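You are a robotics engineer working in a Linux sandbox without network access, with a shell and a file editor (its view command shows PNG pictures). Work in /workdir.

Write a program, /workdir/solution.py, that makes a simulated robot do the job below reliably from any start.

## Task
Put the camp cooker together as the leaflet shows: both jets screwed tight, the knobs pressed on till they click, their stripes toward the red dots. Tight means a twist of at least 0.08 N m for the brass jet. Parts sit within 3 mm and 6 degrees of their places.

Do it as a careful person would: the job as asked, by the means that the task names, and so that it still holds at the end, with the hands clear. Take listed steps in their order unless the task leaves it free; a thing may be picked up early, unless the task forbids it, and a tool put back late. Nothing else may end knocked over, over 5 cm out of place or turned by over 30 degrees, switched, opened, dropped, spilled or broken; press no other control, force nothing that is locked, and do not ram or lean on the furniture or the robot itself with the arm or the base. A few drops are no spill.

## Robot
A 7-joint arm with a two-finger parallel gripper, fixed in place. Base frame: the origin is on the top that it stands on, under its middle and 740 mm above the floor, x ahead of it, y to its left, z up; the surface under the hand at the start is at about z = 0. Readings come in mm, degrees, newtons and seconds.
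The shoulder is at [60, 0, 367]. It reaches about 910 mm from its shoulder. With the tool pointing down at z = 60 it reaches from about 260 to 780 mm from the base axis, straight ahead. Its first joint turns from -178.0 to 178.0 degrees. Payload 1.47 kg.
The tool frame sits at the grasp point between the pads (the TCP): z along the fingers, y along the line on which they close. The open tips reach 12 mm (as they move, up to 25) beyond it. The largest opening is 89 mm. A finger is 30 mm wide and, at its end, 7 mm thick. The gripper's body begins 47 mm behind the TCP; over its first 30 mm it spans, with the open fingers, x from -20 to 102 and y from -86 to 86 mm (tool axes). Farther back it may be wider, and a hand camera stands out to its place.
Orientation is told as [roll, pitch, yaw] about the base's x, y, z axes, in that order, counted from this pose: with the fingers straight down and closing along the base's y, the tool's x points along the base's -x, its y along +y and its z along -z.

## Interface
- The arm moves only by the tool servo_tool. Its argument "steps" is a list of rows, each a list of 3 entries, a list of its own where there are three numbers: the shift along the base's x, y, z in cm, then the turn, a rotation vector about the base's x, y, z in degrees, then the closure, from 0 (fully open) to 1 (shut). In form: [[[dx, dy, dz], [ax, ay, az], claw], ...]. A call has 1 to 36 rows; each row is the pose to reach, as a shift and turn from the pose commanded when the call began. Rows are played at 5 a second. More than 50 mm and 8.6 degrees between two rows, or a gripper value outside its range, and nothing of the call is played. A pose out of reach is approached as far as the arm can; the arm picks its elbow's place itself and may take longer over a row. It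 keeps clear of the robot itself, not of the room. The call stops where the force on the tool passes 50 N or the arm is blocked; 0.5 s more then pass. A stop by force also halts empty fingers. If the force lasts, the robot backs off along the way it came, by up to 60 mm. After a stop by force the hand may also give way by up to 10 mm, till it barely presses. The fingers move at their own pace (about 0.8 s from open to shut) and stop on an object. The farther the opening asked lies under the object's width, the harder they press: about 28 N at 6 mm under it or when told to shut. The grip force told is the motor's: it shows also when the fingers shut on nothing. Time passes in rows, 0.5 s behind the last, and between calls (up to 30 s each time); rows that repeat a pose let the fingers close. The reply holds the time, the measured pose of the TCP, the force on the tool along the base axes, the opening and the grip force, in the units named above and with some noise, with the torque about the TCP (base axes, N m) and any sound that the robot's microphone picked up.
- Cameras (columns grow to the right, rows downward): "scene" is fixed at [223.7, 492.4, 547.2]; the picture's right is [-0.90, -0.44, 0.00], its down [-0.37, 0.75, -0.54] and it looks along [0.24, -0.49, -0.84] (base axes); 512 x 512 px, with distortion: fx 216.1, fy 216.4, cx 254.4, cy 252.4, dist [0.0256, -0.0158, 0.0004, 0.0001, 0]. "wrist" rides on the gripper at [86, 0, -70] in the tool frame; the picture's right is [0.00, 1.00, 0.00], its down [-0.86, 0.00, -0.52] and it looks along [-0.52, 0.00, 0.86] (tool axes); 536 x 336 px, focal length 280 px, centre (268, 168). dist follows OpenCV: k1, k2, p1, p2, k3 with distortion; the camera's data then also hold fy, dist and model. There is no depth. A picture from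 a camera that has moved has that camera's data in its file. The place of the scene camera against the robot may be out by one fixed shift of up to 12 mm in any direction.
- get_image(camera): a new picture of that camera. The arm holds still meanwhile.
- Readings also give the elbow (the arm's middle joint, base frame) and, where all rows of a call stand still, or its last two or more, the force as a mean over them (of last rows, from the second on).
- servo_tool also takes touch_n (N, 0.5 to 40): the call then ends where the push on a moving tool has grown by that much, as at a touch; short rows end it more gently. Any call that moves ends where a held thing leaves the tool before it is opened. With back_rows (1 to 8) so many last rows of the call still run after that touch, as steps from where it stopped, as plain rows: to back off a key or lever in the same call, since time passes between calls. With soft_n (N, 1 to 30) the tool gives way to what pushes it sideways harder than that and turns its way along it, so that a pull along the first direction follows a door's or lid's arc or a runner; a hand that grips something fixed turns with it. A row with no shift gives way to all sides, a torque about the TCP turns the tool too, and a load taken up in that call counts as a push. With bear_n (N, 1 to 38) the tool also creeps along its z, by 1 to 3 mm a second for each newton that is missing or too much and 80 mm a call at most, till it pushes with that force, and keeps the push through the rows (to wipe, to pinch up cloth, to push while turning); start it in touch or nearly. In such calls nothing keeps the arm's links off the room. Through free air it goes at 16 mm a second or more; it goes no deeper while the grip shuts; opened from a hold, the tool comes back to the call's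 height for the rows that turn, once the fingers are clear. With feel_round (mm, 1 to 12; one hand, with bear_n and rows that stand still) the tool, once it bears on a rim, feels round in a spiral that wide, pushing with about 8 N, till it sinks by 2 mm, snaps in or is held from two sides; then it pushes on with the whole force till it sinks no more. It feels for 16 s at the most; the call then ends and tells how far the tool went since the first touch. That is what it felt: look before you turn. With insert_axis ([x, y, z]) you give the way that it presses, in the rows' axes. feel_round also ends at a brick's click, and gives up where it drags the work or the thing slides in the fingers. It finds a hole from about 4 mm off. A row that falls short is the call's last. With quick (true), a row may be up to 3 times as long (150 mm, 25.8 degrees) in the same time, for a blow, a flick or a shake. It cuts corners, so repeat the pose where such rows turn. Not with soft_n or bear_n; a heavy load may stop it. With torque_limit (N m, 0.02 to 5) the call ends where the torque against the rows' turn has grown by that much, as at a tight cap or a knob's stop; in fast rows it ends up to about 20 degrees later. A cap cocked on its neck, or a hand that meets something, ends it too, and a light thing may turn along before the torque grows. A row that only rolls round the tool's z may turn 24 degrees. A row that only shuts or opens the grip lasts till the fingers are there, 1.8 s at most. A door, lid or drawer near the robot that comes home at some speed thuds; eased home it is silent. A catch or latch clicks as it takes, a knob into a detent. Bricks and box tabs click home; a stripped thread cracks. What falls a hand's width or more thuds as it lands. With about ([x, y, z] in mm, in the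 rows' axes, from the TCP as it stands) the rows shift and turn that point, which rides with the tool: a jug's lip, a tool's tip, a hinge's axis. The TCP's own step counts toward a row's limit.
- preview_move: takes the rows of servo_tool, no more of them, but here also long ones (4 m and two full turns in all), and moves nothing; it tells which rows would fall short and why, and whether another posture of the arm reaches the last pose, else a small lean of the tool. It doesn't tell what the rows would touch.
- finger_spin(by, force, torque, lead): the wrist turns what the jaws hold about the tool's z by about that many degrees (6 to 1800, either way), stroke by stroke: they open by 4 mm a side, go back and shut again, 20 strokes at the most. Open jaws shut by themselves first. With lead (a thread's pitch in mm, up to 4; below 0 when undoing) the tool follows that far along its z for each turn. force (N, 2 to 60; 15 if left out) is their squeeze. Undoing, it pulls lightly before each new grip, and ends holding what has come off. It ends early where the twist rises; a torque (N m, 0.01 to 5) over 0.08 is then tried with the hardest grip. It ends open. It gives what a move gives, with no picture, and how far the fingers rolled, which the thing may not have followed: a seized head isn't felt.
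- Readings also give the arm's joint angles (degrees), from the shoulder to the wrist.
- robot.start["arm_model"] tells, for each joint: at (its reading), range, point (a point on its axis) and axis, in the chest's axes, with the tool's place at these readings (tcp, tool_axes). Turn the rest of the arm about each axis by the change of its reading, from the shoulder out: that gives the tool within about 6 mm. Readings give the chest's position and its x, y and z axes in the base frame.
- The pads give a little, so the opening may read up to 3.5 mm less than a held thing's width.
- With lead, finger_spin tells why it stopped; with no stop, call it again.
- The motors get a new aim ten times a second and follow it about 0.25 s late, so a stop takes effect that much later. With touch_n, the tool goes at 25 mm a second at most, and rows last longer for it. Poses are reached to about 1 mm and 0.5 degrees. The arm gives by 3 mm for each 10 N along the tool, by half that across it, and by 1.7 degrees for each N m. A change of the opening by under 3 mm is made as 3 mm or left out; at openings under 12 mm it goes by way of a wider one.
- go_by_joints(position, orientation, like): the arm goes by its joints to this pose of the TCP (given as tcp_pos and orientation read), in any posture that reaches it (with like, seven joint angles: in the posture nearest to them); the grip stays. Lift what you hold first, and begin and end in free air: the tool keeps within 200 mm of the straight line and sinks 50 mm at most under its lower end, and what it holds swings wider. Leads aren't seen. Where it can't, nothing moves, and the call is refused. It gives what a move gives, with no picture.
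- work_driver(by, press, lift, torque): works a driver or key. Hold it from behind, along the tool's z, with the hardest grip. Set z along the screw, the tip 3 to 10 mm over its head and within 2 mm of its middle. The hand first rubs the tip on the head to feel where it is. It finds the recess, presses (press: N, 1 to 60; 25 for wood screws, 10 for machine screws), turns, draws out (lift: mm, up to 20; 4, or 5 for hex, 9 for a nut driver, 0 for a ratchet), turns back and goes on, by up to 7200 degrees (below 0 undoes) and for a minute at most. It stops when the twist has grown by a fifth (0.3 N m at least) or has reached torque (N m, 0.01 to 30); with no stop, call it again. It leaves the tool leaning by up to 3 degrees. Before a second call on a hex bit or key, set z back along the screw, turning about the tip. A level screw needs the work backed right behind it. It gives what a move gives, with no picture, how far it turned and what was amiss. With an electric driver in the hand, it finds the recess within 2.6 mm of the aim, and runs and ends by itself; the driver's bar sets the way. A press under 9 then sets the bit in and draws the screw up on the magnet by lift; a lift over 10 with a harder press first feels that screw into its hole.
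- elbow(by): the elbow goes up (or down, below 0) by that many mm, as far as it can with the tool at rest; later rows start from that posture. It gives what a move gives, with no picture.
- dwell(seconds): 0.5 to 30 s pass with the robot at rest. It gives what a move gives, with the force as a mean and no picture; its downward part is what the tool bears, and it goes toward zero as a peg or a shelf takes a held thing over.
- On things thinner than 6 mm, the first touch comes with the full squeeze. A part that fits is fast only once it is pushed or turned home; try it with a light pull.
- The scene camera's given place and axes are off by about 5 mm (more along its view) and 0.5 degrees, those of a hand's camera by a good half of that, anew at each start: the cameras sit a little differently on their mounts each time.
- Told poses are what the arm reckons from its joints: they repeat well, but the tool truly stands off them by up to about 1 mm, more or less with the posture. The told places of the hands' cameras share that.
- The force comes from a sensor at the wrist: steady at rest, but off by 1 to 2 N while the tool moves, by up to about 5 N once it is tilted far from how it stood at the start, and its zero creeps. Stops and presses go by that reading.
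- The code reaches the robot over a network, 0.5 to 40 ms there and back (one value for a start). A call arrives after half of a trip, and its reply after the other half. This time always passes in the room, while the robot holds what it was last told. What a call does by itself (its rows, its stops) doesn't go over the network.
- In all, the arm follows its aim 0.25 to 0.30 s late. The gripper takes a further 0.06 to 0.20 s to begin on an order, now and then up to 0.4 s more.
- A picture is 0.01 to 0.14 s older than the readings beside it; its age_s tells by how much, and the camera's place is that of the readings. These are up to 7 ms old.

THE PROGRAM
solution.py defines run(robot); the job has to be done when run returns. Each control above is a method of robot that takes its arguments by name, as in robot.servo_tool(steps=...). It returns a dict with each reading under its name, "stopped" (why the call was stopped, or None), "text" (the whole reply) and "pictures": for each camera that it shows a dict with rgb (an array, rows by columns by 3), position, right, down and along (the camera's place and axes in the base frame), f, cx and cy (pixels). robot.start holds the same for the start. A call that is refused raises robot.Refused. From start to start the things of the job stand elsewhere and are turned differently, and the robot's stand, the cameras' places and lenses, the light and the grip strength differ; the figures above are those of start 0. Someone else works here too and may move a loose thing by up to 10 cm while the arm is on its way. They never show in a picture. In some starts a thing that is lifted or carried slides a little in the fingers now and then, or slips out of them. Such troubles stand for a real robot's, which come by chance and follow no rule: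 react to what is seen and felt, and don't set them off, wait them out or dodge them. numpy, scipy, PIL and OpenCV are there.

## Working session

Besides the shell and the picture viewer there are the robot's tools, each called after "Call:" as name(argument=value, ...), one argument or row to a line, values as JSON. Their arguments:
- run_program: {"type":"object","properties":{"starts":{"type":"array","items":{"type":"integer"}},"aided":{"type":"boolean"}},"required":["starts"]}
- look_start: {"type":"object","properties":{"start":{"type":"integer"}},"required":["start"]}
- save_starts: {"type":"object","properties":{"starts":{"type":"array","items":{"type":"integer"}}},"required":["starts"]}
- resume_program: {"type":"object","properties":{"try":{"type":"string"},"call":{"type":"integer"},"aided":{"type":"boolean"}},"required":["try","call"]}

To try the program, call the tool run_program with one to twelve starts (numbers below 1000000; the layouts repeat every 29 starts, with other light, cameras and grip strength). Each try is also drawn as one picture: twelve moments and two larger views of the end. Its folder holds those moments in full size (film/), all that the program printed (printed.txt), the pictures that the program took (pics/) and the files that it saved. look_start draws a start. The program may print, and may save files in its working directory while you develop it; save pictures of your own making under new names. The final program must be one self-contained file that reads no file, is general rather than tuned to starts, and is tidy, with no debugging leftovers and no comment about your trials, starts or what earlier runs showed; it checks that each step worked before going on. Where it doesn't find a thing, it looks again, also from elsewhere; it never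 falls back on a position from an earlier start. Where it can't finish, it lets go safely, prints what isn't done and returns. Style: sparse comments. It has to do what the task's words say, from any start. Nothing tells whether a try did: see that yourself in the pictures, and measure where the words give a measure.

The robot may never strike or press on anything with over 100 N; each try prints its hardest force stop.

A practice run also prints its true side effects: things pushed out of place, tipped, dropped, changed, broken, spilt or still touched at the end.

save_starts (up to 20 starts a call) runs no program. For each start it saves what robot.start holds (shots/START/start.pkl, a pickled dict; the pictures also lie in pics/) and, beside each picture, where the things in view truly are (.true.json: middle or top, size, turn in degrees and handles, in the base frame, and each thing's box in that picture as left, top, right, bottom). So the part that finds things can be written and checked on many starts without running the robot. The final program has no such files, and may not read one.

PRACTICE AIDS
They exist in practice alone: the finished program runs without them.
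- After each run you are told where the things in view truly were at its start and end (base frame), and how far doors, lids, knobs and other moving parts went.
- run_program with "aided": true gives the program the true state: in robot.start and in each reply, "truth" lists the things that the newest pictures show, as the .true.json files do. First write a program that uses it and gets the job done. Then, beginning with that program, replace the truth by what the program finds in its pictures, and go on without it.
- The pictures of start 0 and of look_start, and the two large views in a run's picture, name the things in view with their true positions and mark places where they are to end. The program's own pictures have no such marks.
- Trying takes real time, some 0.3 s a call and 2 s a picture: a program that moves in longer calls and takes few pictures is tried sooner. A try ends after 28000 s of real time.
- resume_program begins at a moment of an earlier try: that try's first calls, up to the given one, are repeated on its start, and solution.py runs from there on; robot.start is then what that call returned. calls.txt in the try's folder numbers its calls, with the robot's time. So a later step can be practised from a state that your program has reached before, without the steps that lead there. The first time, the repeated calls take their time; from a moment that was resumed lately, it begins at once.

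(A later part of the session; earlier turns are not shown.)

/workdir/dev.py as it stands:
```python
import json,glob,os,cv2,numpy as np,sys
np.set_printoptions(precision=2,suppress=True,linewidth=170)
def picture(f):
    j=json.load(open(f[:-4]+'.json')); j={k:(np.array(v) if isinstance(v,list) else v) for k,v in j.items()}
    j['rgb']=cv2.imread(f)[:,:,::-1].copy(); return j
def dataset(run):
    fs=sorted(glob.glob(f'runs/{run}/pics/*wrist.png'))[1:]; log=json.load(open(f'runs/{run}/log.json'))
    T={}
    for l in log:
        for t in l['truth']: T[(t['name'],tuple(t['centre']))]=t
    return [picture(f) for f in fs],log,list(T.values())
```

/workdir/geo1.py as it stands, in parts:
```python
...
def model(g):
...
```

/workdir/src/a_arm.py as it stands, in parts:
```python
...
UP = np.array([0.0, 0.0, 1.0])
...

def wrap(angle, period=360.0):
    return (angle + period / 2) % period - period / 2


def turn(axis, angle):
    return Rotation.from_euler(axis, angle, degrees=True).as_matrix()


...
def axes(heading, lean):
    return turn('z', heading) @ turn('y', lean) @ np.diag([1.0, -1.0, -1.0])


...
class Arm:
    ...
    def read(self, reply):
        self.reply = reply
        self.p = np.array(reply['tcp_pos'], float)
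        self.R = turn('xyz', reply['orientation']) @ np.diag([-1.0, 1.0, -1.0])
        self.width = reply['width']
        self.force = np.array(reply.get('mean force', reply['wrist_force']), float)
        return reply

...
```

View /workdir/v/a.png

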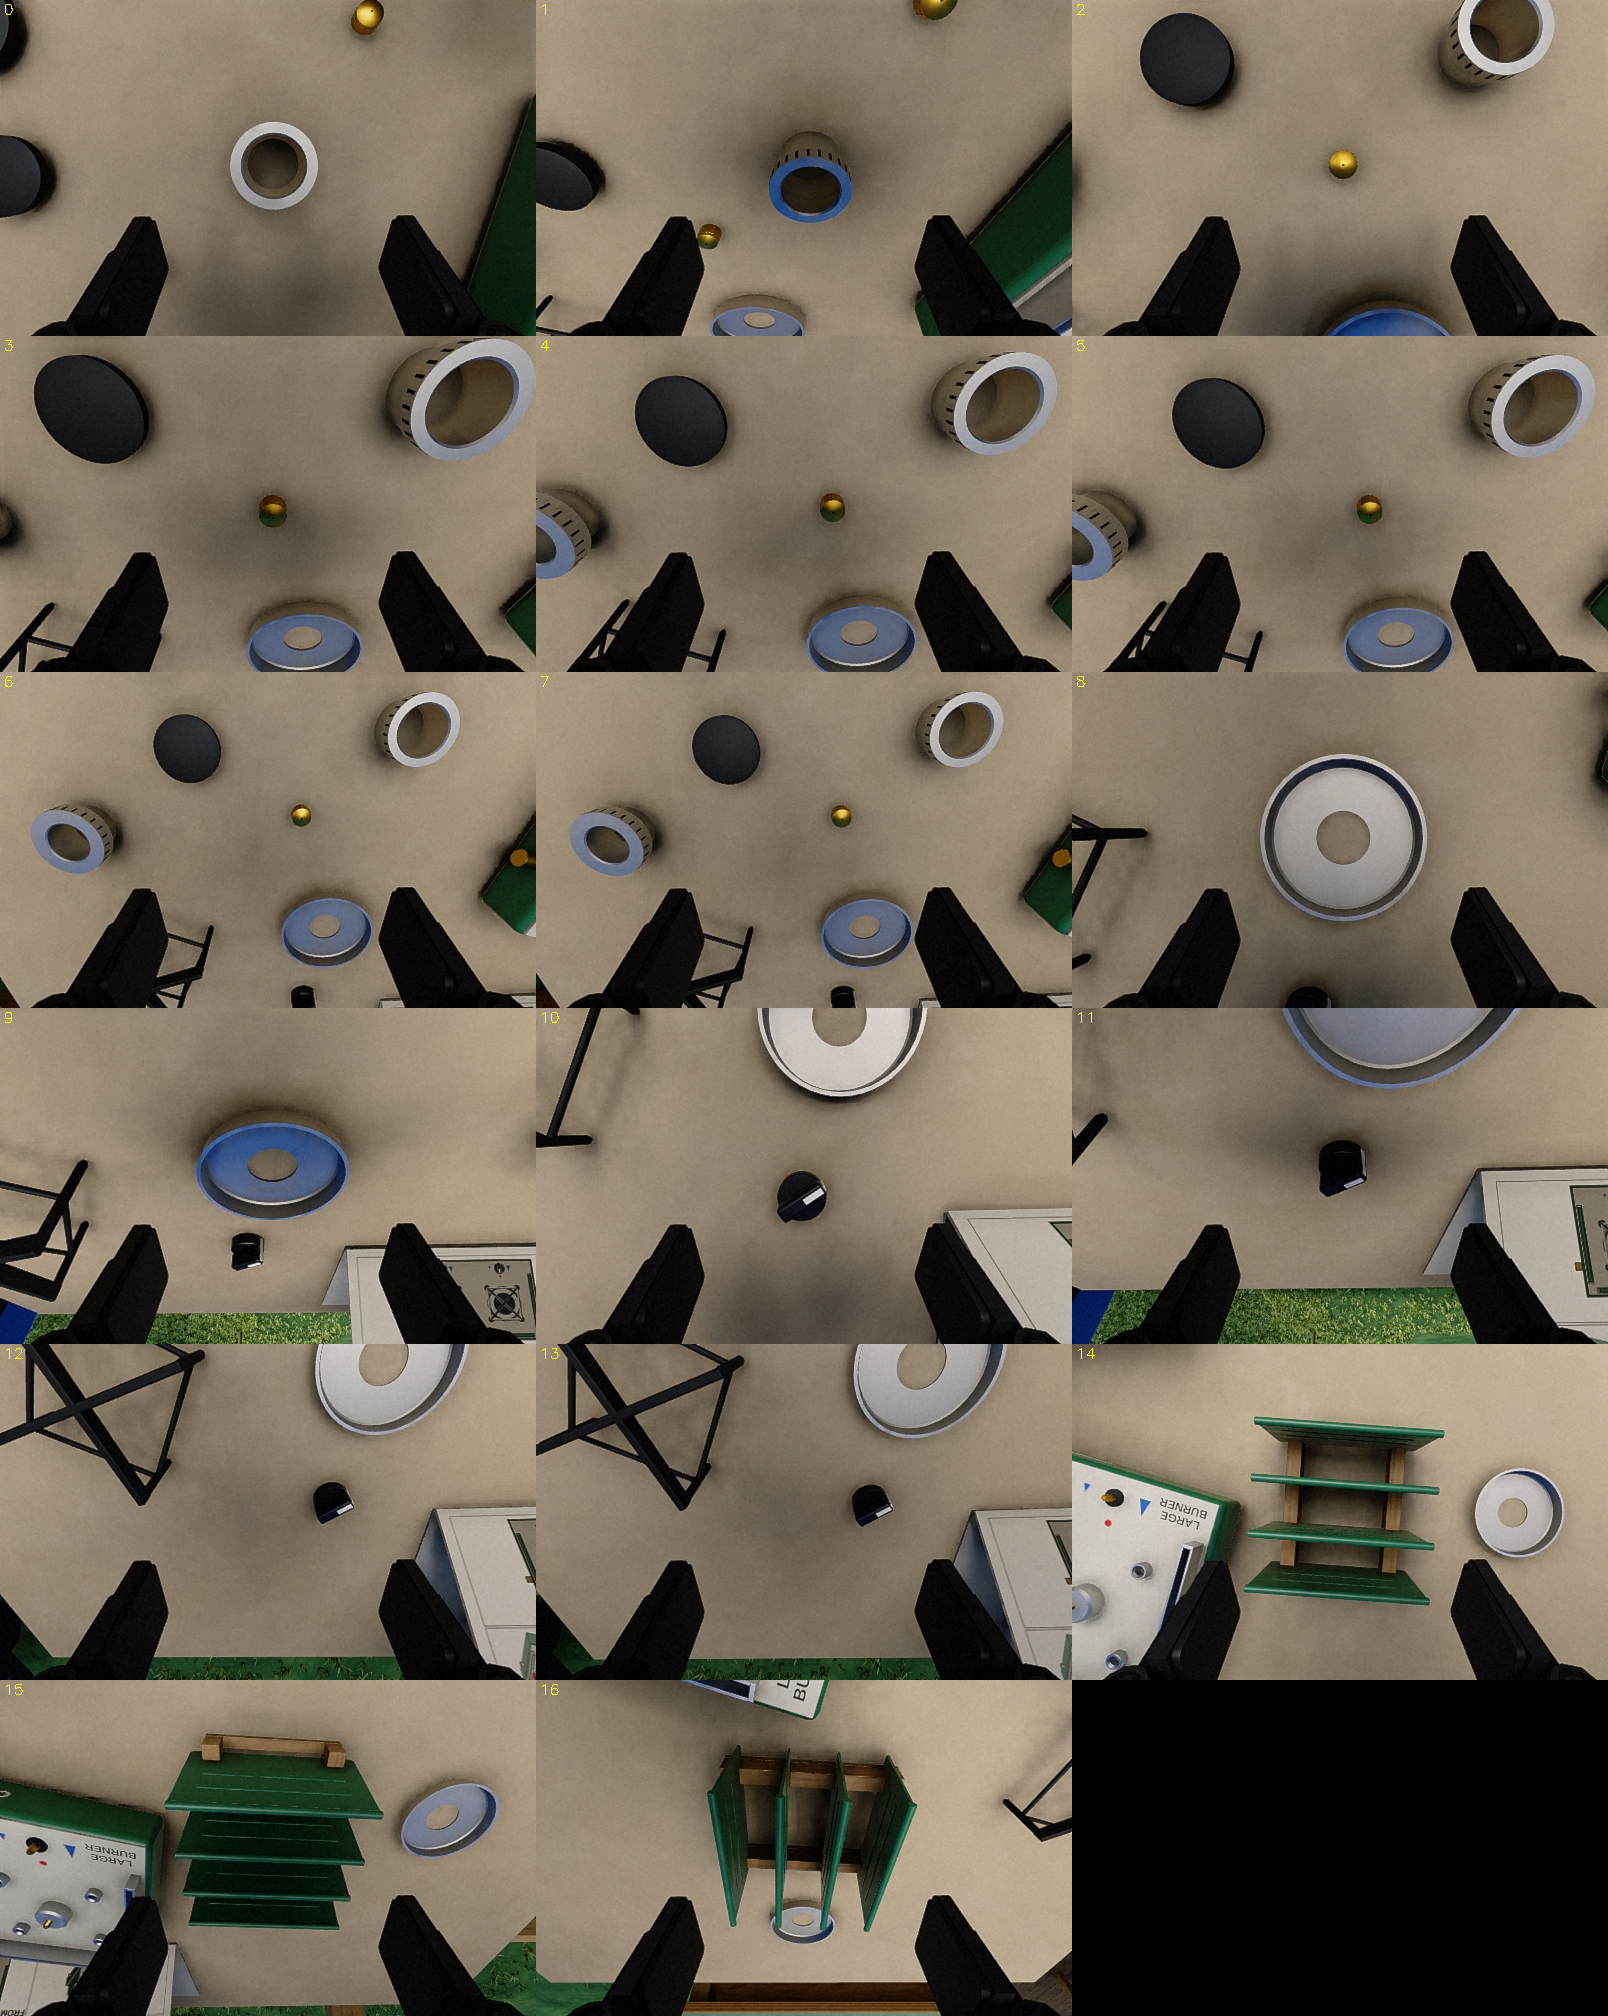

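```bash
cd /workdir && cat > /tmp/t.py <<'E'
import pickle,numpy as np,sys
sys.path.insert(0,'src')
from a_arm import *
np.set_printoptions(precision=4,suppress=True,linewidth=170)
for s in range(0,20,3):
    o=pickle.load(open(f'shots/{s}/start.pkl','rb')); R=turn('xyz',o['orientation'])@np.diag([-1,1,-1.]); w=o['pictures']['wrist']
    print(s,(np.array(w['position'])-o['tcp_pos'])@R,np.array(w['along'])@R,np.array(w['right'])@R,w['f'],w['cx'],w['cy'])
print([k for k in o], [k for k in w])
E
python3 /tmp/t.py; python3 - <<'E'
import cv2,numpy as np,glob
fs=sorted(glob.glob('/workdir/runs/004_start1/pics/*wrist.png'))[8:]
def crop(i,x,y,w,h,k): return cv2.resize((255*(cv2.imread(fs[i])[y:y+h,x:x+w]/255.)**.6).astype(np.uint8),None,fx=k,fy=k,interpolation=cv2.INTER_CUBIC)
a=np.hstack([crop(3,245,150,55,55,7),crop(11,240,125,64,64,6)[:385,:385].repeat(1,0) if 0 else cv2.resize(crop(11,240,125,64,64,6),(385,385)),cv2.resize(crop(10,234,155,64,64,6),(385,385)),cv2.resize(crop(1,215,115,120,120,4),(385,385))])
b=np.hstack([crop(12,0,0,220,170,3),crop(15,150,40,250,170,3)]); b=cv2.copyMakeBorder(b,0,0,0,a.shape[1]-b.shape[1],0)
cv2.imwrite('/workdir/v/a.png',np.vstack([a,b]))
E
```

```text
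0 [ 86.3777  -1.     -70.1509] [-0.5159 -0.0012  0.8567] [0.0003 1.     0.0015] 280.4 268.0 168.0
3 [ 86.2784  -0.6492 -70.4507] [-0.5158  0.0001  0.8567] [-0.0012  1.     -0.0009] 280.4 268.0 168.0
6 [ 86.1988  -0.8733 -70.3986] [-0.5173  0.0015  0.8558] [ 0.0006  1.     -0.0013] 280.4 268.0 168.0
9 [ 86.8  -0.9 -70.5] [-0.5188  0.0004  0.8548] [ 0.0001  1.     -0.0004] 280.4 268.0 168.0
12 [ 86.6775  -0.5226 -70.2506] [-0.5174 -0.0003  0.8557] [0.0008 1.     0.0008] 280.4 268.0 168.0
15 [ 86.5  -0.7 -70.3] [-0.5165 -0.0004  0.8563] [-0.0013  1.     -0.0004] 280.4 268.0 168.0
18 [ 86.4  -0.7 -70.3] [-0.5165  0.0016  0.8564] [ 0.0016  1.     -0.001 ] 280.4 268.0 168.0
['stopped', 'text', 't', 'tcp_pos', 'orientation', 'wrist_force', 'wrist_torque', 'width', 'finger_force', 'joint angles', 'elbow', 'chest position', 'chest axes', 'pictures', 'arm_model'] ['position', 'right', 'down', 'along', 'f', 'cx', 'cy', 'age_s', 'rgb']
```

View /workdir/v/a.png

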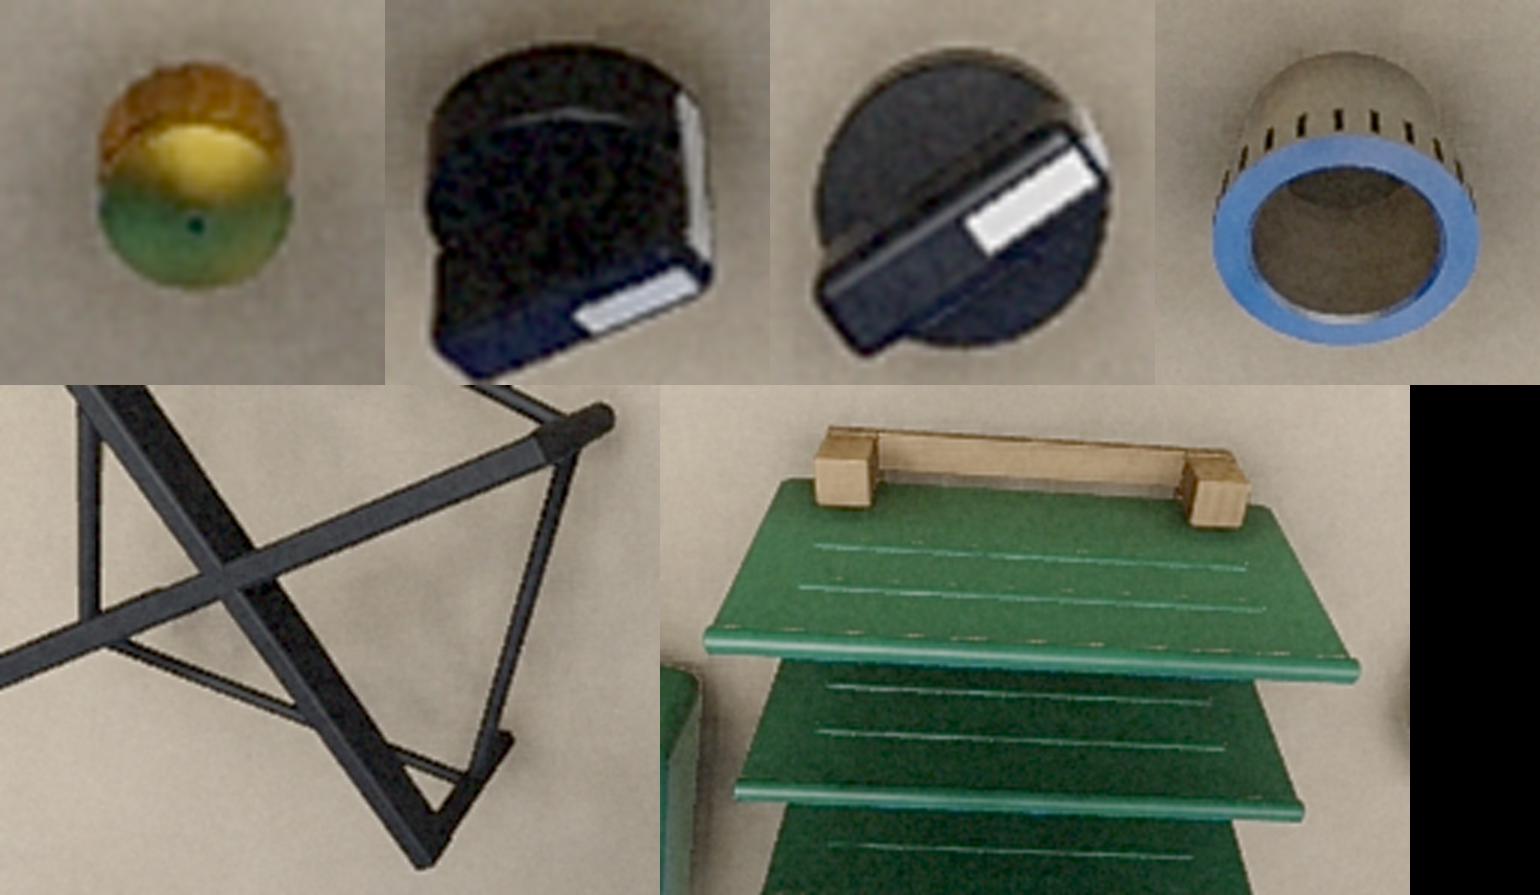

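```bash
cd /workdir && cat > src/b_view.py <<'E'


# ---------------------------------------------------------------- pictures

def finger_reach(opening):
    """How far the fingertips reach beyond the TCP."""
    return np.sqrt(55.0 ** 2 - ((opening - 18) / 2) ** 2) - 30


class View:
    """One picture of the hand's camera, and what is read from it."""

    def __init__(self, picture, tool, opening):
        self.rgb = cv2.GaussianBlur(picture['rgb'].astype(np.float32), (0, 0), 0.6)
        R = np.column_stack([picture[k] for k in ('right', 'down', 'along')])
        self.told = Frame(np.array(picture['position'], float), Rotation.from_matrix(R).as_matrix())
        self.camera, self.tool = self.told, tool
        self.f, self.centre = picture['f'], np.array([picture['cx'], picture['cy']]) - 0.5
        self.opening = opening
        self.correct(np.zeros(6))

    def correct(self, mount):
        """Applies the camera's error on its mount and masks the fingers."""
        self.camera = self.told * Frame(mount[:3], Rotation.from_rotvec(mount[3:], degrees=True).as_matrix())
        self.free = np.zeros(self.rgb.shape[:2], np.float32)
        self.free[4:-4, 4:-4] = 1
        inner, tip = self.opening / 2, finger_reach(self.opening)
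        margin = 0.7 if mount.any() else 3.0
        for side in (-1, 1):
            corners = [(x * (15 + margin), side * (inner + y), tip + z) for x in (-1, 1)
                       for y, z in ((-margin, margin), (7 + margin, margin), (16 + margin, -20), (-margin, -60), (34, -60))]
            hull = cv2.convexHull(self.project(self.tool.place(corners)).round().astype(np.int32))
            cv2.fillConvexPoly(self.free, hull, 0)

    def project(self, points):
        q = self.camera.local(points)
        return q[..., :2] / np.maximum(q[..., 2:], 1.0) * self.f + self.centre

    def on_plane(self, pixels, z):
        rays = np.insert((np.asarray(pixels) - self.centre) / self.f, 2, 1, axis=-1) @ self.camera.R.T
        return self.camera.p + rays * ((z - self.camera.p[2]) / np.minimum(rays[..., 2:], -1e-3))

    @staticmethod
    def sample(image, pixels, mode=cv2.INTER_LINEAR):
        maps = np.atleast_2d(pixels.T).T.astype(np.float32).reshape(len(pixels), -1, 2)
        return cv2.remap(image, maps, None, mode).reshape(pixels.shape[:-1] + image.shape[2:])

    def sees(self, points):
        return self.sample(self.free, self.project(points), cv2.INTER_NEAREST) > 0

    def edges(self, rows, reach):
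        """Looks across each model edge for the picture's edge: its pixel, normal and strength."""
        points, outward, along, polarity = rows[:, :3], rows[:, 3:6], rows[:, 6:9], rows[:, 9:]
        at = self.project(points)
        normal = (self.project(points + 0.1 * along) - at)[:, ::-1] * [-1, 1]
        normal /= np.linalg.norm(normal, axis=1, keepdims=True) + 1e-9
        normal *= np.where(((self.project(points + 0.1 * outward) - at) * normal).sum(1, keepdims=True) < 0, -1, 1)
        offsets = np.arange(-reach - 1, reach + 1.01, 0.5)
        profile = self.sample(self.rgb, at[:, None] + offsets[:, None] * normal[:, None], cv2.INTER_CUBIC)
        step, offsets = profile[:, 2:] - profile[:, :-2], offsets[1:-1]
        slope = np.where(polarity == 0, np.sqrt((step ** 2).mean(2)), polarity * step.mean(2))
        peak = (slope[:, 1:-1] >= slope[:, 2:]) & (slope[:, 1:-1] > slope[:, :-2])
        merit = peak * np.sqrt(np.maximum(slope[:, 1:-1], 0)) * np.exp(-0.7 * (offsets[1:-1] / reach) ** 2)
        k = merit.argmax(1) + 1
        a, b, c = (slope[np.arange(len(k)), k + i] for i in (-1, 0, 1))
        found = at + normal * (offsets[k] + np.clip(0.25 * (a - c) / (a - 2 * b + c - 1e-6), -0.5, 0.5))[:, None]
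        clear = self.sample(self.free, found, cv2.INTER_NEAREST) * (merit.max(1) > 0)
        return found, normal, b * clear


def moved(rows, frame):
    return np.column_stack([frame.place(rows[:, :3]), rows[:, 3:6] @ frame.R.T, rows[:, 6:9] @ frame.R.T, rows[:, 9]])


def match(view, shape, frame, reach):
    """The shape's points that have an edge near, their misses in pixels, the misses' gradients, and the count in view."""
    rows = moved(shape(frame.local(view.camera.p)), frame)
    rows = rows[view.sees(rows[:, :3])]
    if not len(rows):
        return np.zeros((0, 3)), np.zeros(0), np.zeros((0, 3)), 0
    found, normal, strength = view.edges(rows, reach)
    keep = strength > 5
    points, found, normal = rows[keep, :3], found[keep], normal[keep]
    q = view.camera.local(points)
    gradient = np.column_stack([normal, -(normal * q[:, :2]).sum(1) / q[:, 2]]) * view.f / q[:, 2:]
    return points, ((view.project(points) - found) * normal).sum(1), gradient @ view.camera.R.T, len(rows)


def lever(points, gradient, centre, R):
    """How the misses change with a shift and a turn about the centre, along the axes R."""
    return np.column_stack([gradient @ R, np.radians(np.cross(points - centre, gradient) @ R)])


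def robust_step(jacobian, miss, scale, spread, taken):
    step = np.zeros(len(spread))
    stiffness = (0.3 + scale) ** 2 / np.maximum(spread, 1e-4) ** 2
    for i in range(6):
        weighted = jacobian.T / (1 + ((miss + jacobian @ step) / (scale * (3, 2, 1)[min(i, 2)])) ** 2) ** 2
        step = -np.linalg.solve(weighted @ jacobian + np.diag(stiffness), weighted @ miss + stiffness * taken)
    return step


def nudged(frame, step, pivot):
    R = Rotation.from_rotvec(pivot.R @ step[3:], degrees=True).as_matrix()
    return Frame(pivot.p + pivot.R @ step[:3] + R @ (frame.p - pivot.p), R @ frame.R)


def agreement(shape, frame, views):
    """The share of the shape's visible edges that the pictures show where they should be."""
    found = [match(view, shape, frame, 1.5) for view in views]
    return sum((np.abs(m[1]) < 0.9).sum() for m in found) / max(sum(m[3] for m in found), 12)


def fit(shape, frame, views, spread, reaches=(5, 3, 2, 1.5, 1.5), pivot=None):
    """Moves the shape onto the pictures' edges; spread tells how free each shift and turn is."""
    pivot, taken, start = pivot or frame, np.zeros(6), frame
    for reach in reaches:
        points, miss, gradient = (np.concatenate(part) for part in list(zip(*(match(v, shape, frame, reach) for v in views)))[:3])
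        centre = pivot.p + pivot.R @ taken[:3]
        taken = taken + robust_step(lever(points, gradient, centre, pivot.R), miss, reach / 3, np.array(spread, float), taken)
        frame = nudged(start, taken, pivot)
    return frame, agreement(shape, frame, views)


def calibrate(shape, frame, views):
    """Finds the camera's error on its mount together with the place of a known shape."""
    spread = np.array([20, 20, 0.2, 0, 0, 5, 3, 3, 3, 0.3, 0.3, 0.3])
    taken, start = np.zeros(12), frame
    for reach in (10, 8, 6, 4, 3, 2, 1.5, 1.5, 1.5):
        jacobians, misses = [], []
        for view in views:
            points, miss, gradient, _ = match(view, shape, frame, reach)
            jacobians.append(np.column_stack([lever(points, gradient, frame.p, start.R),
                                              -lever(points, gradient, view.camera.p, view.camera.R)]))
            misses.append(miss)
        taken = taken + robust_step(np.vstack(jacobians), np.concatenate(misses), reach / 3, spread, taken)
        frame = nudged(start, taken[:6], start)
        for view in views:
            view.correct(taken[6:])
    return frame, taken[6:]
E
python3 - <<'E'
p='/workdir/src/a_arm.py'; s=open(p).read()
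s=s.replace('''def wrap(angle''','''class Frame(namedtuple('Frame', 'p R')):
    """A place and its axes."""

    def place(self, points):
        return np.asarray(points, float) @ self.R.T + self.p

    def local(self, points):
        return (np.asarray(points, float) - self.p) @ self.R

    def __mul__(self, other):
        return Frame(self.place(other.p), self.R @ other.R)

    def inverse(self):
        return Frame(-self.p @ self.R, self.R.T)

    @property
    def yaw(self):
        return np.degrees(np.arctan2(self.R[1, 0], self.R[0, 0]))

    @property
    def tilt(self):
        return np.degrees(np.arccos(min(self.R[2, 2], 1.0)))


def upright(x, y, z=0.0, yaw=0.0):
    return Frame(np.array([x, y, z], float), turn('z', yaw))


def wrap(angle''',1)
open(p,'w').write(s)
E
cat > src/c_shapes.py <<'E'


# ---------------------------------------------------------------- shapes
# A shape maps the eye's place to rows of: point, outward, along, polarity (1: darker inside).

def circle(radius, z, count, polarity=0, at=(0, 0)):
    angles = (np.arange(count) + 0.5) * 2 * np.pi / count
    outward = np.column_stack([np.cos(angles), np.sin(angles), 0 * angles])
    return np.column_stack([outward * radius + [*at, z], outward, np.cross(UP, outward), 0 * angles + polarity])


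def stroke(a, b, outward, count, polarity):
    a, b = np.array(a, float), np.array(b, float)
    points = np.linspace(a, b, count + 2)[1:-1]
    return np.column_stack([points, np.tile([*outward, *(b - a) / np.linalg.norm(b - a), polarity], (count, 1))])


def polygon(corners, z, counts, polarity):
    points = [np.array([*c, z], float) for c in corners]
    return np.vstack([stroke(a, b, np.cross(b - a, UP) / np.linalg.norm(b - a), n, polarity)
                      for a, b, n in zip(points, points[1:] + points[:1], counts * 2)])


def rectangle(x, y, half_x, half_y, z, counts, polarity):
    return polygon([(x - half_x, y - half_y), (x + half_x, y - half_y), (x + half_x, y + half_y), (x - half_x, y + half_y)],
                   z, counts, polarity)


def outline(eye, profile, count, polarity):
    """The silhouette, from above, of a turned part with the given radii at the given heights."""
    rings = np.array([circle(radius, z, count, polarity) for radius, z in profile])
    slant = ((rings[..., :3] - eye) * rings[..., 3:6]).sum(2) / (eye[2] - rings[..., 2])
    return rings[slant.argmax(0), np.arange(count)]


def rod(eye, a, b, radius, count, polarity=1):
    a, b = np.array(a, float), np.array(b, float)
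    side = np.cross(b - a, a - eye)
    side /= np.linalg.norm(side) + 1e-9
    return np.vstack([stroke(a + s * radius * side, b + s * radius * side, s * side, count, polarity) for s in (-1, 1)])


def bar(eye, a, b, half_width, height, count):
    """The silhouette of a level bar whose top runs from a to b."""
    a, b = np.array(a, float), np.array(b, float)
    side = np.cross(b - a, UP) / np.linalg.norm(b - a)
    rows = []
    for outward in (side, -side):
        shift = outward * half_width - UP * height * ((eye - a) @ outward > half_width)
        rows.append(stroke(a + shift, b + shift, outward, count, 1))
    return np.vstack(rows)
E
cat > build.sh <<'E'
#!/bin/bash
# usage: build.sh [extra.py]  -> solution.py
cd /workdir; cat src/[a-z]_*.py $1 > solution.py; python3 -c "import solution"
E
chmod +x build.sh
cat >> dev.py <<'E'
def load():
    g={'__name__':'sol'}
    src=''.join(open(f).read() for f in sorted(glob.glob('/workdir/src/[a-z]_*.py'))); open('/tmp/sol_dev.py','w').write(src); exec(compile(src,'/tmp/sol_dev.py','exec'),g); return g
def view_of(S,p,opening=89):
    from scipy.spatial.transform import Rotation as Rot
    cam=S['Frame'](p['position'],Rot.from_matrix(np.c_[p['right'],p['down'],p['along']]).as_matrix())
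    a=np.array([-.5167,0,.8562]); inl=S['Frame'](np.array([86.4,-.75,-70.3]),np.c_[[0,1,0],np.cross(a,[0,1,0]),a])
    return S['View'](p,cam*inl.inverse(),opening)
def overlay(S,v,items,k=4,box=None,size=None,gamma=.7):
    im=(255*(np.clip(v.rgb[:,:,::-1],0,255)/255)**gamma).astype(np.uint8); im[v.free==0]=im[v.free==0]*.7+[60,0,0]
    U=[v.project(S['moved'](sh(fr.local(v.camera.p)),fr)[:,:3]) for sh,fr in items]
    if box is None:
        A=np.vstack(U); lo=np.clip(A.min(0)-8,0,[500,300]); hi=np.clip(A.max(0)+8,lo+20,[536,336]); box=(int(lo[0]),int(lo[1]),int(hi[0]),int(hi[1]))
    x0,y0,x1,y1=box
    if size: k=size/max(x1-x0,y1-y0)
    im=cv2.resize(im[y0:y1,x0:x1],None,fx=k,fy=k,interpolation=cv2.INTER_CUBIC)
    for u in np.vstack(U) if U else []:
        if np.abs(u).max()<2000: cv2.circle(im,(int(((u[0]-x0+.5)*k-.5)*8),int(((u[1]-y0+.5)*k-.5)*8)),9,(0,0,255),-1,cv2.LINE_AA,3)
    return im
def sheet(ims,cols,out='/workdir/v/a.png'):
    h=max(i.shape[0] for i in ims); w=max(i.shape[1] for i in ims); M=np.zeros(((len(ims)+cols-1)//cols*h,cols*w,3),np.uint8)
    for k,i in enumerate(ims): M[k//cols*h:k//cols*h+i.shape[0],k%cols*w:k%cols*w+i.shape[1]]=i
    cv2.imwrite(out,M)
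E
cat > src/d_case.py <<'E'


DECK, BURNER_Y, SPINDLE_Y, DOT_Y = 55.3, 9.1, -85.0, -62.0
SIDES = (-80.0, 80.0)
SLOTS = ((-159.9, 5.1, 90.0), (159.9, 5.1, 90.0), (-75.9, 91.0, 0.0), (75.9, 91.0, 0.0))
SLOT_TOP = 73.1
CORNERS = ((41, 41), (-41, 41), (-41, -41), (41, -41))


def case_edges():
    rows = [stroke((-160, -104.4, DECK), (160, -104.4, DECK), (0, -1, 0), 24, -1)]
    for x in SIDES:
        rows += [circle(2.9, DECK, 12, 1, (x, DOT_Y)), circle(8, DECK, 16, 1, (x, SPINDLE_Y)),
                 polygon([(x - 30.6, -90.75), (x - 21.2, -90.75), (x - 25.9, -76)], DECK, [3, 4, 4], 1),
                 polygon([(x + 23.3, -89.8), (x + 28.5, -89.8), (x + 25.9, -81.5)], DECK, [2, 3, 3], 1)]
        rows += [circle(5.1, 63.1, 10, 1, (x + dx, BURNER_Y + dy)) for dx, dy in CORNERS]
    for x, y, yaw in SLOTS:
        rows.append(moved(rectangle(0, 0, 71, 2.9, SLOT_TOP, [16, 2], 1), upright(x, y, 0, yaw)))
    return np.vstack(rows)


CASE_EDGES = case_edges()


def case_shape(eye):
    return CASE_EDGES


def marks(view):
    """The red and the blue spots of a picture, as places on the deck."""
    red, green, blue = view.rgb.transpose(2, 0, 1)
    spots = []
    for tint in ((red - np.maximum(green, blue)) / (red + 20), (blue - red) / (blue + 20)):
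        _, _, stats, centres = cv2.connectedComponentsWithStats(((tint > 0.27) * view.free).astype(np.uint8))
        places = view.on_plane(centres[1:], DECK)
        area = stats[1:, 4] * (np.linalg.norm(places - view.camera.p, axis=1) / view.f) ** 2
        spots.append(places[(stats[1:, 4] >= 3) & (area > 5) & (area < 160)])
    return spots


def find_case(views):
    """Tries every red dot with a blue flame mark at the right distance; the best fit and its agreement."""
    best = None, 0.0
    flame = np.array([-25.9, -85.8 - DOT_Y, 0])
    for view in views:
        dots, flames = marks(view)
        for dot in dots[:40]:
            for way in flames - dot:
                if abs(np.linalg.norm(way) - np.linalg.norm(flame)) > 3.5:
                    continue
                yaw = np.degrees(np.arctan2(way[1], way[0]) - np.arctan2(flame[1], flame[0]))
                for x in SIDES:
                    guess = upright(*(dot - turn('z', yaw) @ [x, DOT_Y, 0])[:2], 0, yaw)
                    frame, _ = fit(case_shape, guess, [view], (10, 10, 3, 0, 0, 5), (9, 6, 4, 2, 1.5))
                    merit = (np.abs(match(view, case_shape, frame, 1.5)[1]) < 0.9).sum() / len(CASE_EDGES)
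                    if merit > best[1]:
                        best = upright(*frame.p[:2], 0, frame.yaw), merit
    return best
E
cat > t_case.py <<'E'
from dev import *
import time,pickle
S=load(); globals().update({k:v for k,v in S.items() if k[0]!='_'}); out={}
for st in range(10):
    P,log,T=dataset(f'009_start{st}'); c=[t for t in T if t['name']=='cooker case'][0]; V=[view_of(S,p) for p in P]
    t=time.time(); fr,m=find_case(V[:10]); t1=time.time(); f2,mount=calibrate(case_shape,fr,V[10:]); t2=time.time()
    tr=upright(*c['centre'][:2],0,c['yaw']).place([-6.6,2.8,0])
    each=[fit(case_shape,f2,[v],(5,5,0,0,0,2)) for v in V[10:]]
    for v in V: v.correct(mount)
    print(st,round(m,2),fr.p-tr,f2.p-tr,round(f2.yaw-c['yaw'],2),mount,np.array([e[1] for e in each]),np.array([np.linalg.norm(e[0].p-f2.p) for e in each]),round(t1-t,1),round(t2-t1,1))
    out[f'009_start{st}']=(mount,tuple(f2))
V=[view_of(S,picture(f)) for f in sorted(glob.glob('runs/004_start1/pics/*wrist.png'))[1:8]]
f2,mount=calibrate(case_shape,Frame(*out['009_start1'][1]),V); print(mount,f2.p-out['009_start1'][1][0])
pickle.dump(out,open('cal.pkl','wb'))
E
python3 t_case.py
```

```text
0 0.86 [ 0.21 -0.44  0.  ] [0.43 0.37 0.03] -0.38 [ 2.82  0.57 -2.38  0.09 -0.37  0.11] [0.97 0.96 0.99 0.93] [0.12 0.04 0.08 0.09] 0.1 0.0
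1 0.97 [ 2.34 -1.01  0.  ] [-0.82  0.16  0.06] 0.24 [-0.75  1.08  2.1  -0.26 -0.08  0.17] [0.97 0.97 0.99 0.99] [0.15 0.18 0.08 0.26] 0.1 0.0
2 0.9 [0.36 0.99 0.  ] [0.71 0.14 0.1 ] 0.55 [ 0.64 -1.22 -0.58 -0.19  0.07 -0.05] [1.   0.97 0.99 0.99] [0.04 0.06 0.06 0.06] 0.1 0.0
3 0.65 [-4.76  1.94  0.  ] [-1.61 -0.21  0.06] 0.61 [ 2.1  -0.37 -1.31  0.02  0.2   0.05] [0.82 0.88 0.84 0.77] [0.12 0.16 0.03 0.1 ] 0.0 0.0
4 0.99 [3.49 2.52 0.  ] [-0.17  0.03  0.16] 0.07 [-0.82  3.54  1.35 -0.1   0.07  0.09] [0.98 0.95 0.99 0.98] [0.03 0.01 0.07 0.04] 0.1 0.0
5 0.83 [ 0.84 -2.55  0.  ] [ 2.45 -0.34 -0.11] -0.04 [ 2.1  -1.66  2.97  0.05 -0.74  0.52] [0.9  0.98 1.   0.83] [3.52 0.07 0.12 0.16] 0.1 0.0
6 0.61 [-0.41  2.82  0.  ] [0.93 1.33 0.01] 0.24 [-1.7  -0.93 -0.79 -0.14  0.46 -0.1 ] [0.96 0.98 0.98 0.97] [0.18 0.06 0.19 0.14] 0.1 0.0
7 0.91 [-4.75  0.31  0.  ] [ 0.36 -0.47 -0.09] -0.68 [ 2.02 -2.8  -5.73 -0.19  0.22 -0.01] [0.99 0.96 0.96 0.98] [0.14 0.22 0.03 0.13] 0.1 0.0
8 0.65 [-0.41 -1.33  0.  ] [-0.89  0.24  0.05] 0.38 [ 1.14 -0.76  4.73  0.21 -0.33  0.14] [0.98 0.96 0.98 0.95] [0.15 0.05 0.15 0.08] 0.1 0.0
9 0.83 [0.   2.69 0.  ] [ 1.07  0.92 -0.13] -0.31 [ 2.12 -0.94 -1.23 -0.29 -0.02 -0.05] [0.96 0.99 0.99 0.94] [0.09 0.06 0.01 0.13] 0.2 0.0
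[ 0.22  0.35  1.72 -0.39  0.02  0.41] [0.14 1.77 0.09]
```

```bash
cd /workdir && python3 - <<'E'
p='/workdir/src/b_view.py'; s=open(p).read()
i=s.index('def calibrate')
s=s[:i]+'''def calibrate(shape, frames, views):
    """Finds the camera's error on its mount, and the shape's place, from where each view alone puts the shape."""
    spread = np.array([20, 20, 0.2, 0, 0, 5, 3, 3, 3, 0.3, 0.3, 0.3])
    seen = []
    for view, alone in zip(views, frames):
        points, miss, gradient, _ = match(view, shape, fit(shape, alone, [view], (3, 3, 3, 0.5, 0.5, 1), (2, 1.5))[0], 1.5)
        seen.append(points)
'''
s=s[:i]+'''def calibrate(shape, frames, views):
    """Finds the camera's error on its mount, and the shape's place, from where each view alone puts the shape."""
    spread = np.array([20, 20, 0.2, 1e-3, 1e-3, 5, 3, 3, 3, 0.3, 0.3, 0.3])
    start = upright(*frames[0].p[:2], 0, frames[0].yaw)
    models = [shape(alone.local(view.camera.p))[:, :3] for view, alone in zip(views, frames)]
    models = [model[view.sees(alone.place(model))] for view, alone, model in zip(views, frames, models)]
    pixels = [view.project(alone.place(model)) for view, alone, model in zip(views, frames, models)]

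    def apply(x):
        for view in views:
            view.correct(x[6:])
        return nudged(start, x[:6], start)

    def misses(x):
        frame = apply(x * spread)
        return np.concatenate([x] + [(v.project(frame.place(m)) - u).ravel() for v, m, u in zip(views, models, pixels)])

    taken = least_squares(misses, np.zeros(12), max_nfev=8).x * spread
    for reach in (3, 2, 1.5, 1.5):
        frame, jacobians, offsets = apply(taken), [], []
        for view in views:
            points, miss, gradient, _ = match(view, shape, frame, reach)
            jacobians.append(np.column_stack([lever(points, gradient, frame.p, start.R),
                                              -lever(points, gradient, view.camera.p, view.camera.R)]))
            offsets.append(miss)
        taken = taken + robust_step(np.vstack(jacobians), np.concatenate(offsets), reach / 3, spread, taken)
    return apply(taken), taken[6:]
'''
open(p,'w').write(s)
p='/workdir/src/d_case.py'; s=open(p).read()
s=s.replace("best = upright(*frame.p[:2], 0, frame.yaw), merit","best = frame, merit").replace("(10, 10, 3, 0, 0, 5), (9, 6, 4, 2, 1.5)","(10, 10, 4, 0.3, 0.3, 5), (10, 8, 6, 4, 3, 2, 1.5)")
open(p,'w').write(s)
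p='/workdir/t_case.py'; s=open(p).read()
s=s.replace("f2,mount=calibrate(case_shape,fr,V[10:])","al=[find_case([v]) for v in V[10:]]; print([round(a[1],2) for a in al]); f2,mount=calibrate(case_shape,[a[0] for a in al],V[10:])")
s=s.replace("V=[view_of(S,picture(f))","#").replace("f2,mount=calibrate(case_shape,Frame(","#")
open(p,'w').write(s)
E
python3 t_case.py
```

```text
[np.float64(0.72), np.float64(0.71), np.float64(0.71), np.float64(0.65)]
0 0.86 [ 0.27 -0.82 -1.33] [0.43 0.37 0.03] -0.38 [ 2.82  0.56 -2.38  0.09 -0.37  0.11] [0.97 0.96 0.99 0.93] [0.12 0.04 0.08 0.09] 0.1 0.2
[np.float64(0.7), np.float64(0.72), np.float64(0.9), np.float64(0.67)]
1 0.97 [ 2.42 -1.04  0.88] [-0.82  0.16  0.06] 0.24 [-0.77  1.08  2.09 -0.26 -0.08  0.17] [0.97 0.97 0.99 0.99] [0.15 0.18 0.09 0.26] 0.2 0.2
[np.float64(0.76), np.float64(0.78), np.float64(0.73), np.float64(0.67)]
2 0.9 [ 0.44  0.99 -0.97] [0.71 0.14 0.1 ] 0.55 [ 0.63 -1.22 -0.58 -0.19  0.07 -0.05] [1.   0.97 0.99 0.99] [0.04 0.06 0.07 0.06] 0.1 0.2
[np.float64(0.64), np.float64(0.65), np.float64(0.66), np.float64(0.53)]
3 0.65 [-4.72  1.91 -1.95] [-1.6  -0.22  0.06] 0.61 [ 2.05 -0.39 -1.3   0.02  0.21  0.05] [0.81 0.88 0.84 0.78] [0.12 0.13 0.05 0.13] 0.0 0.2
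[np.float64(0.74), np.float64(0.71), np.float64(0.85), np.float64(0.73)]
4 0.99 [ 3.25  2.58 -0.27] [-0.17  0.03  0.16] 0.07 [-0.82  3.55  1.35 -0.1   0.08  0.09] [0.98 0.95 0.99 0.98] [0.03 0.01 0.07 0.04] 0.1 0.2
[np.float64(0.75), np.float64(0.71), np.float64(0.75), np.float64(0.68)]
5 0.84 [ 0.98 -2.56  2.5 ] [ 2.44 -0.35 -0.11] -0.04 [ 2.09 -1.65  2.97  0.05 -0.74  0.52] [0.9  0.98 1.   0.84] [3.5  0.07 0.11 0.17] 0.1 0.2
[np.float64(0.69), np.float64(0.76), np.float64(0.63), np.float64(0.69)]
6 0.65 [-0.63  2.39 -2.24] [0.93 1.34 0.01] 0.23 [-1.68 -0.93 -0.79 -0.14  0.45 -0.1 ] [0.96 0.98 0.99 0.97] [0.18 0.06 0.2  0.13] 0.1 0.1
[np.float64(0.69), np.float64(0.67), np.float64(0.88), np.float64(0.77)]
7 0.9 [-4.65  0.29 -4.23] [ 0.36 -0.48 -0.09] -0.68 [ 2.03 -2.79 -5.71 -0.19  0.22 -0.  ] [0.99 0.97 0.96 0.98] [0.14 0.22 0.03 0.12] 0.1 0.2
[np.float64(0.71), np.float64(0.73), np.float64(0.73), np.float64(0.67)]
8 0.65 [-0.63 -1.69  5.53] [-0.89  0.24  0.06] 0.37 [ 1.13 -0.75  4.73  0.22 -0.33  0.15] [0.98 0.96 0.98 0.95] [0.16 0.05 0.1  0.08] 0.1 0.1
[np.float64(0.69), np.float64(0.76), np.float64(0.72), np.float64(0.65)]
9 0.84 [ 0.05  2.7  -2.75] [ 1.07  0.92 -0.13] -0.31 [ 2.11 -0.93 -1.23 -0.28 -0.02 -0.05] [0.95 0.99 0.99 0.94] [0.09 0.06 0.01 0.13] 0.2 0.2
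```

```bash
cd /workdir && cat runs/009_start5/printed.txt; tail -12 runs/009_start5/calls.txt | cut -c1-220; python3 - <<'E'
from dev import *
S=load(); globals().update({k:v for k,v in S.items() if k[0]!='_'})
P,log,T=dataset('009_start5'); V=[view_of(S,p) for p in P]
print([t for t in T if t['name']=='cooker case'])
for idx in ([10,11,12,13],[11,12,13],[10,11,12],[7,8,11,12,13]):
    V=[view_of(S,p) for p in P]; W=[V[i] for i in idx]
    f2,mount=calibrate(case_shape,[find_case([v])[0] for v in W],W)
    for v in V: v.correct(mount)
    print(idx,f2.p,f2.yaw,mount)
    for i in (6,7,8,10,11,12,13):
        f,a=fit(case_shape,f2,[V[i]],(10,10,4,.5,.5,3),(8,6,4,3,2,1.5)); print('  ',i,f.p-f2.p,round(f.yaw-f2.yaw,2),round(f.tilt,2),round(a,2),P[i]['age_s'])
E
```

```text
19 24.8 s servo_tool
20 24.8 s get_image
21 27.0 s servo_tool
22 27.0 s get_image
23 31.1 s servo_tool
24 31.1 s get_image
25 35.3 s servo_tool
26 35.3 s get_image
27 37.0 s servo_tool
28 37.0 s get_image
29 40.8 s servo_tool
30 40.8 s get_image
[{'name': 'cooker case', 'centre': [277.0, 30.0, 39.0], 'size': [356.0, 210.0, 77.0], 'yaw': -86.0, 'tilt': 0, 'foot_top_z': [0.0, 77.0]}]
[10, 11, 12, 13] [281.78  36.43  -0.11] -86.04332858462931 [ 2.09 -1.65  2.97  0.05 -0.74  0.52]
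   6 [-2.06  1.77 -1.14] 0.16 0.02 0.96 0.026
   7 [-0.28  2.11 -0.53] 0.06 0.13 0.95 0.049
   8 [ 1.84  0.88 -0.6 ] 0.16 0.12 0.97 0.046
   10 [ 0.5  -3.81 -0.24] -0.09 0.61 0.99 0.052
   11 [ 0.24  0.1  -0.14] -0.03 0.27 0.98 0.051
   12 [ 0.19 -0.08  0.31] 0.03 0.15 1.0 0.026
   13 [ 0.12 -0.26  0.91] 0.0 0.41 0.98 0.027
[11, 12, 13] [281.84  36.37  -0.06] -86.06326240066201 [ 2.12 -1.59  2.99  0.07 -0.73  0.53]
   6 [-2.05  1.78 -1.24] 0.18 0.03 0.96 0.026
   7 [-0.34  2.08 -0.69] 0.07 0.14 0.95 0.049
   8 [ 1.8   0.83 -0.73] 0.17 0.14 0.97 0.046
   10 [ 0.36 -3.77 -0.3 ] -0.08 0.62 0.99 0.052
   11 [ 0.18  0.09 -0.2 ] -0.01 0.29 0.98 0.051
   12 [ 0.16 -0.08  0.21] 0.04 0.16 1.0 0.026
   13 [ 0.13 -0.16  0.85] 0.02 0.41 0.98 0.027
[10, 11, 12] [280.38  34.66  -0.09] -86.07204765374837 [ 3.57 -1.02  3.67 -0.14 -0.71  0.52]
   6 [-1.45  0.99 -0.51] 0.19 0.16 0.94 0.026
   7 [-1.05  2.22 -0.07] 0.1 0.02 0.93 0.049
   8 [0.53 2.49 0.08] 0.2 0.14 0.97 0.046
   10 [ 0.38 -0.14 -0.48] -0.06 0.5 0.99 0.052
   11 [0.15 0.08 0.09] 0.01 0.12 0.98 0.051
   12 [-0.02 -0.14  0.2 ] 0.06 0.02 1.0 0.026
   13 [3.6  0.25 0.66] 0.04 0.59 0.98 0.027
[7, 8, 11, 12, 13] [281.85  36.44  -0.13] -85.72821999452576 [ 1.35 -1.95  2.84 -0.01 -0.49  0.25]
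   6 [-0.8   0.71 -0.68] 0.19 0.12 0.95 0.026
   7 [-0.72  0.6  -0.37] 0.08 0.09 0.93 0.049
   8 [-0.15 -0.05 -0.52] 0.19 0.18 0.98 0.046
   10 [ 0.12 -3.78 -0.16] -0.06 0.49 0.99 0.052
   11 [ 0.17  0.11 -0.12] 0.02 0.22 0.98 0.051
   12 [ 0.21 -1.21  0.52] 0.03 0.19 1.0 0.026
   13 [ 0.27 -0.15  1.  ] 0.03 0.5 0.98 0.027
```

```bash
cd /workdir && cat > t_cal.py <<'E'
from dev import *
S=load(); globals().update({k:v for k,v in S.items() if k[0]!='_'})
def run(st,spread,idx):
    P,log,T=dataset(f'009_start{st}'); V=[view_of(S,P[i]) for i in idx]; obs=[]
    for v in V:
        f=find_case([v])[0]; f=fit(case_shape,f,[v],(30,30,30,10,10,10),(3,2,1.5,1.5))[0]
        rows=moved(CASE_EDGES,f); ok=v.sees(rows[:,:3]); e,n,s=v.edges(rows,1.5); ok&=s>5; obs.append((CASE_EDGES[ok,:3],e[ok],n[ok]))
    f0=upright(*f.p[:2],0,f.yaw)
    def res(x,raw=False):
        y=x*spread; fr=nudged(f0,y[:6],f0); R=[]
        for v,(X,e,n) in zip(V,obs):
            cam=v.told*Frame(y[6:9],Rotation.from_rotvec(y[9:12],degrees=True).as_matrix()); q=cam.local(fr.place(X)); q=q[:,:2]/q[:,2:]
            q=q*(1+y[13]*(q**2).sum(1,keepdims=True)); R.append(((q*v.f*(1+y[12]/100)+v.centre+y[14:16]-e)*n).sum(1))
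        return R if raw else np.r_[np.concatenate(R),x*.3]
    r=least_squares(res,np.zeros(16),loss='soft_l1',f_scale=.4); y=r.x*spread
    print(st,y[2:5],y[6:],np.array([np.median(abs(a)) for a in res(r.x,1)]))
for sp in ([20,20,.2,0,0,5,3,3,3,.3,.3,.3,0,0,0,0],[20,20,2,.3,.3,5,3,3,3,.3,.3,.3,0,0,0,0],[20,20,2,.3,.3,5,3,3,3,.3,.3,.3,1,.02,3,3]):
    for st in (0,1,3,5,6,7): run(st,np.array(sp,float),[7,10,11,12,13])
    print()
E
python3 t_cal.py
```

```text
0 [ 0.07 -0.   -0.  ] [ 3.52  0.78 -2.41  0.13 -0.52  0.14  0.    0.    0.    0.  ] [0.3  0.14 0.15 0.13 0.12]
1 [0.23 0.   0.  ] [-0.94  1.37  2.01 -0.21 -0.05  0.22  0.    0.    0.    0.  ] [0.24 0.2  0.2  0.16 0.18]Traceback (most recent call last):
  File "/workdir/t_cal.py", line 18, in <module>
    for st in (0,1,3,5,6,7): run(st,np.array(sp,float),[7,10,11,12,13])
                             ~~~^^^^^^^^^^^^^^^^^^^^^^^^^^^^^^^^^^^^^^^
  File "/workdir/t_cal.py", line 6, in run
    f=find_case([v])[0]; f=fit(case_shape,f,[v],(30,30,30,10,10,10),(3,2,1.5,1.5))[0]
                           ~~~^^^^^^^^^^^^^^^^^^^^^^^^^^^^^^^^^^^^^^^^^^^^^^^^^^^^
  File "/tmp/sol_dev.py", line 286, in fit
    points, miss, gradient = (np.concatenate(part) for part in list(zip(*(match(v, shape, frame, reach) for v in views)))[:3])
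                                                                    ~~~^^^^^^^^^^^^^^^^^^^^^^^^^^^^^^^^^^^^^^^^^^^^^^^^^
  File "/tmp/sol_dev.py", line 286, in <genexpr>
    points, miss, gradient = (np.concatenate(part) for part in list(zip(*(match(v, shape, frame, reach) for v in views)))[:3])
                                                                          ~~~~~^^^^^^^^^^^^^^^^^^^^^^^^
  File "/tmp/sol_dev.py", line 245, in match
    rows = moved(shape(frame.local(view.camera.p)), frame)
                       ^^^^^^^^^^^
AttributeError: 'NoneType' object has no attribute 'local'
```

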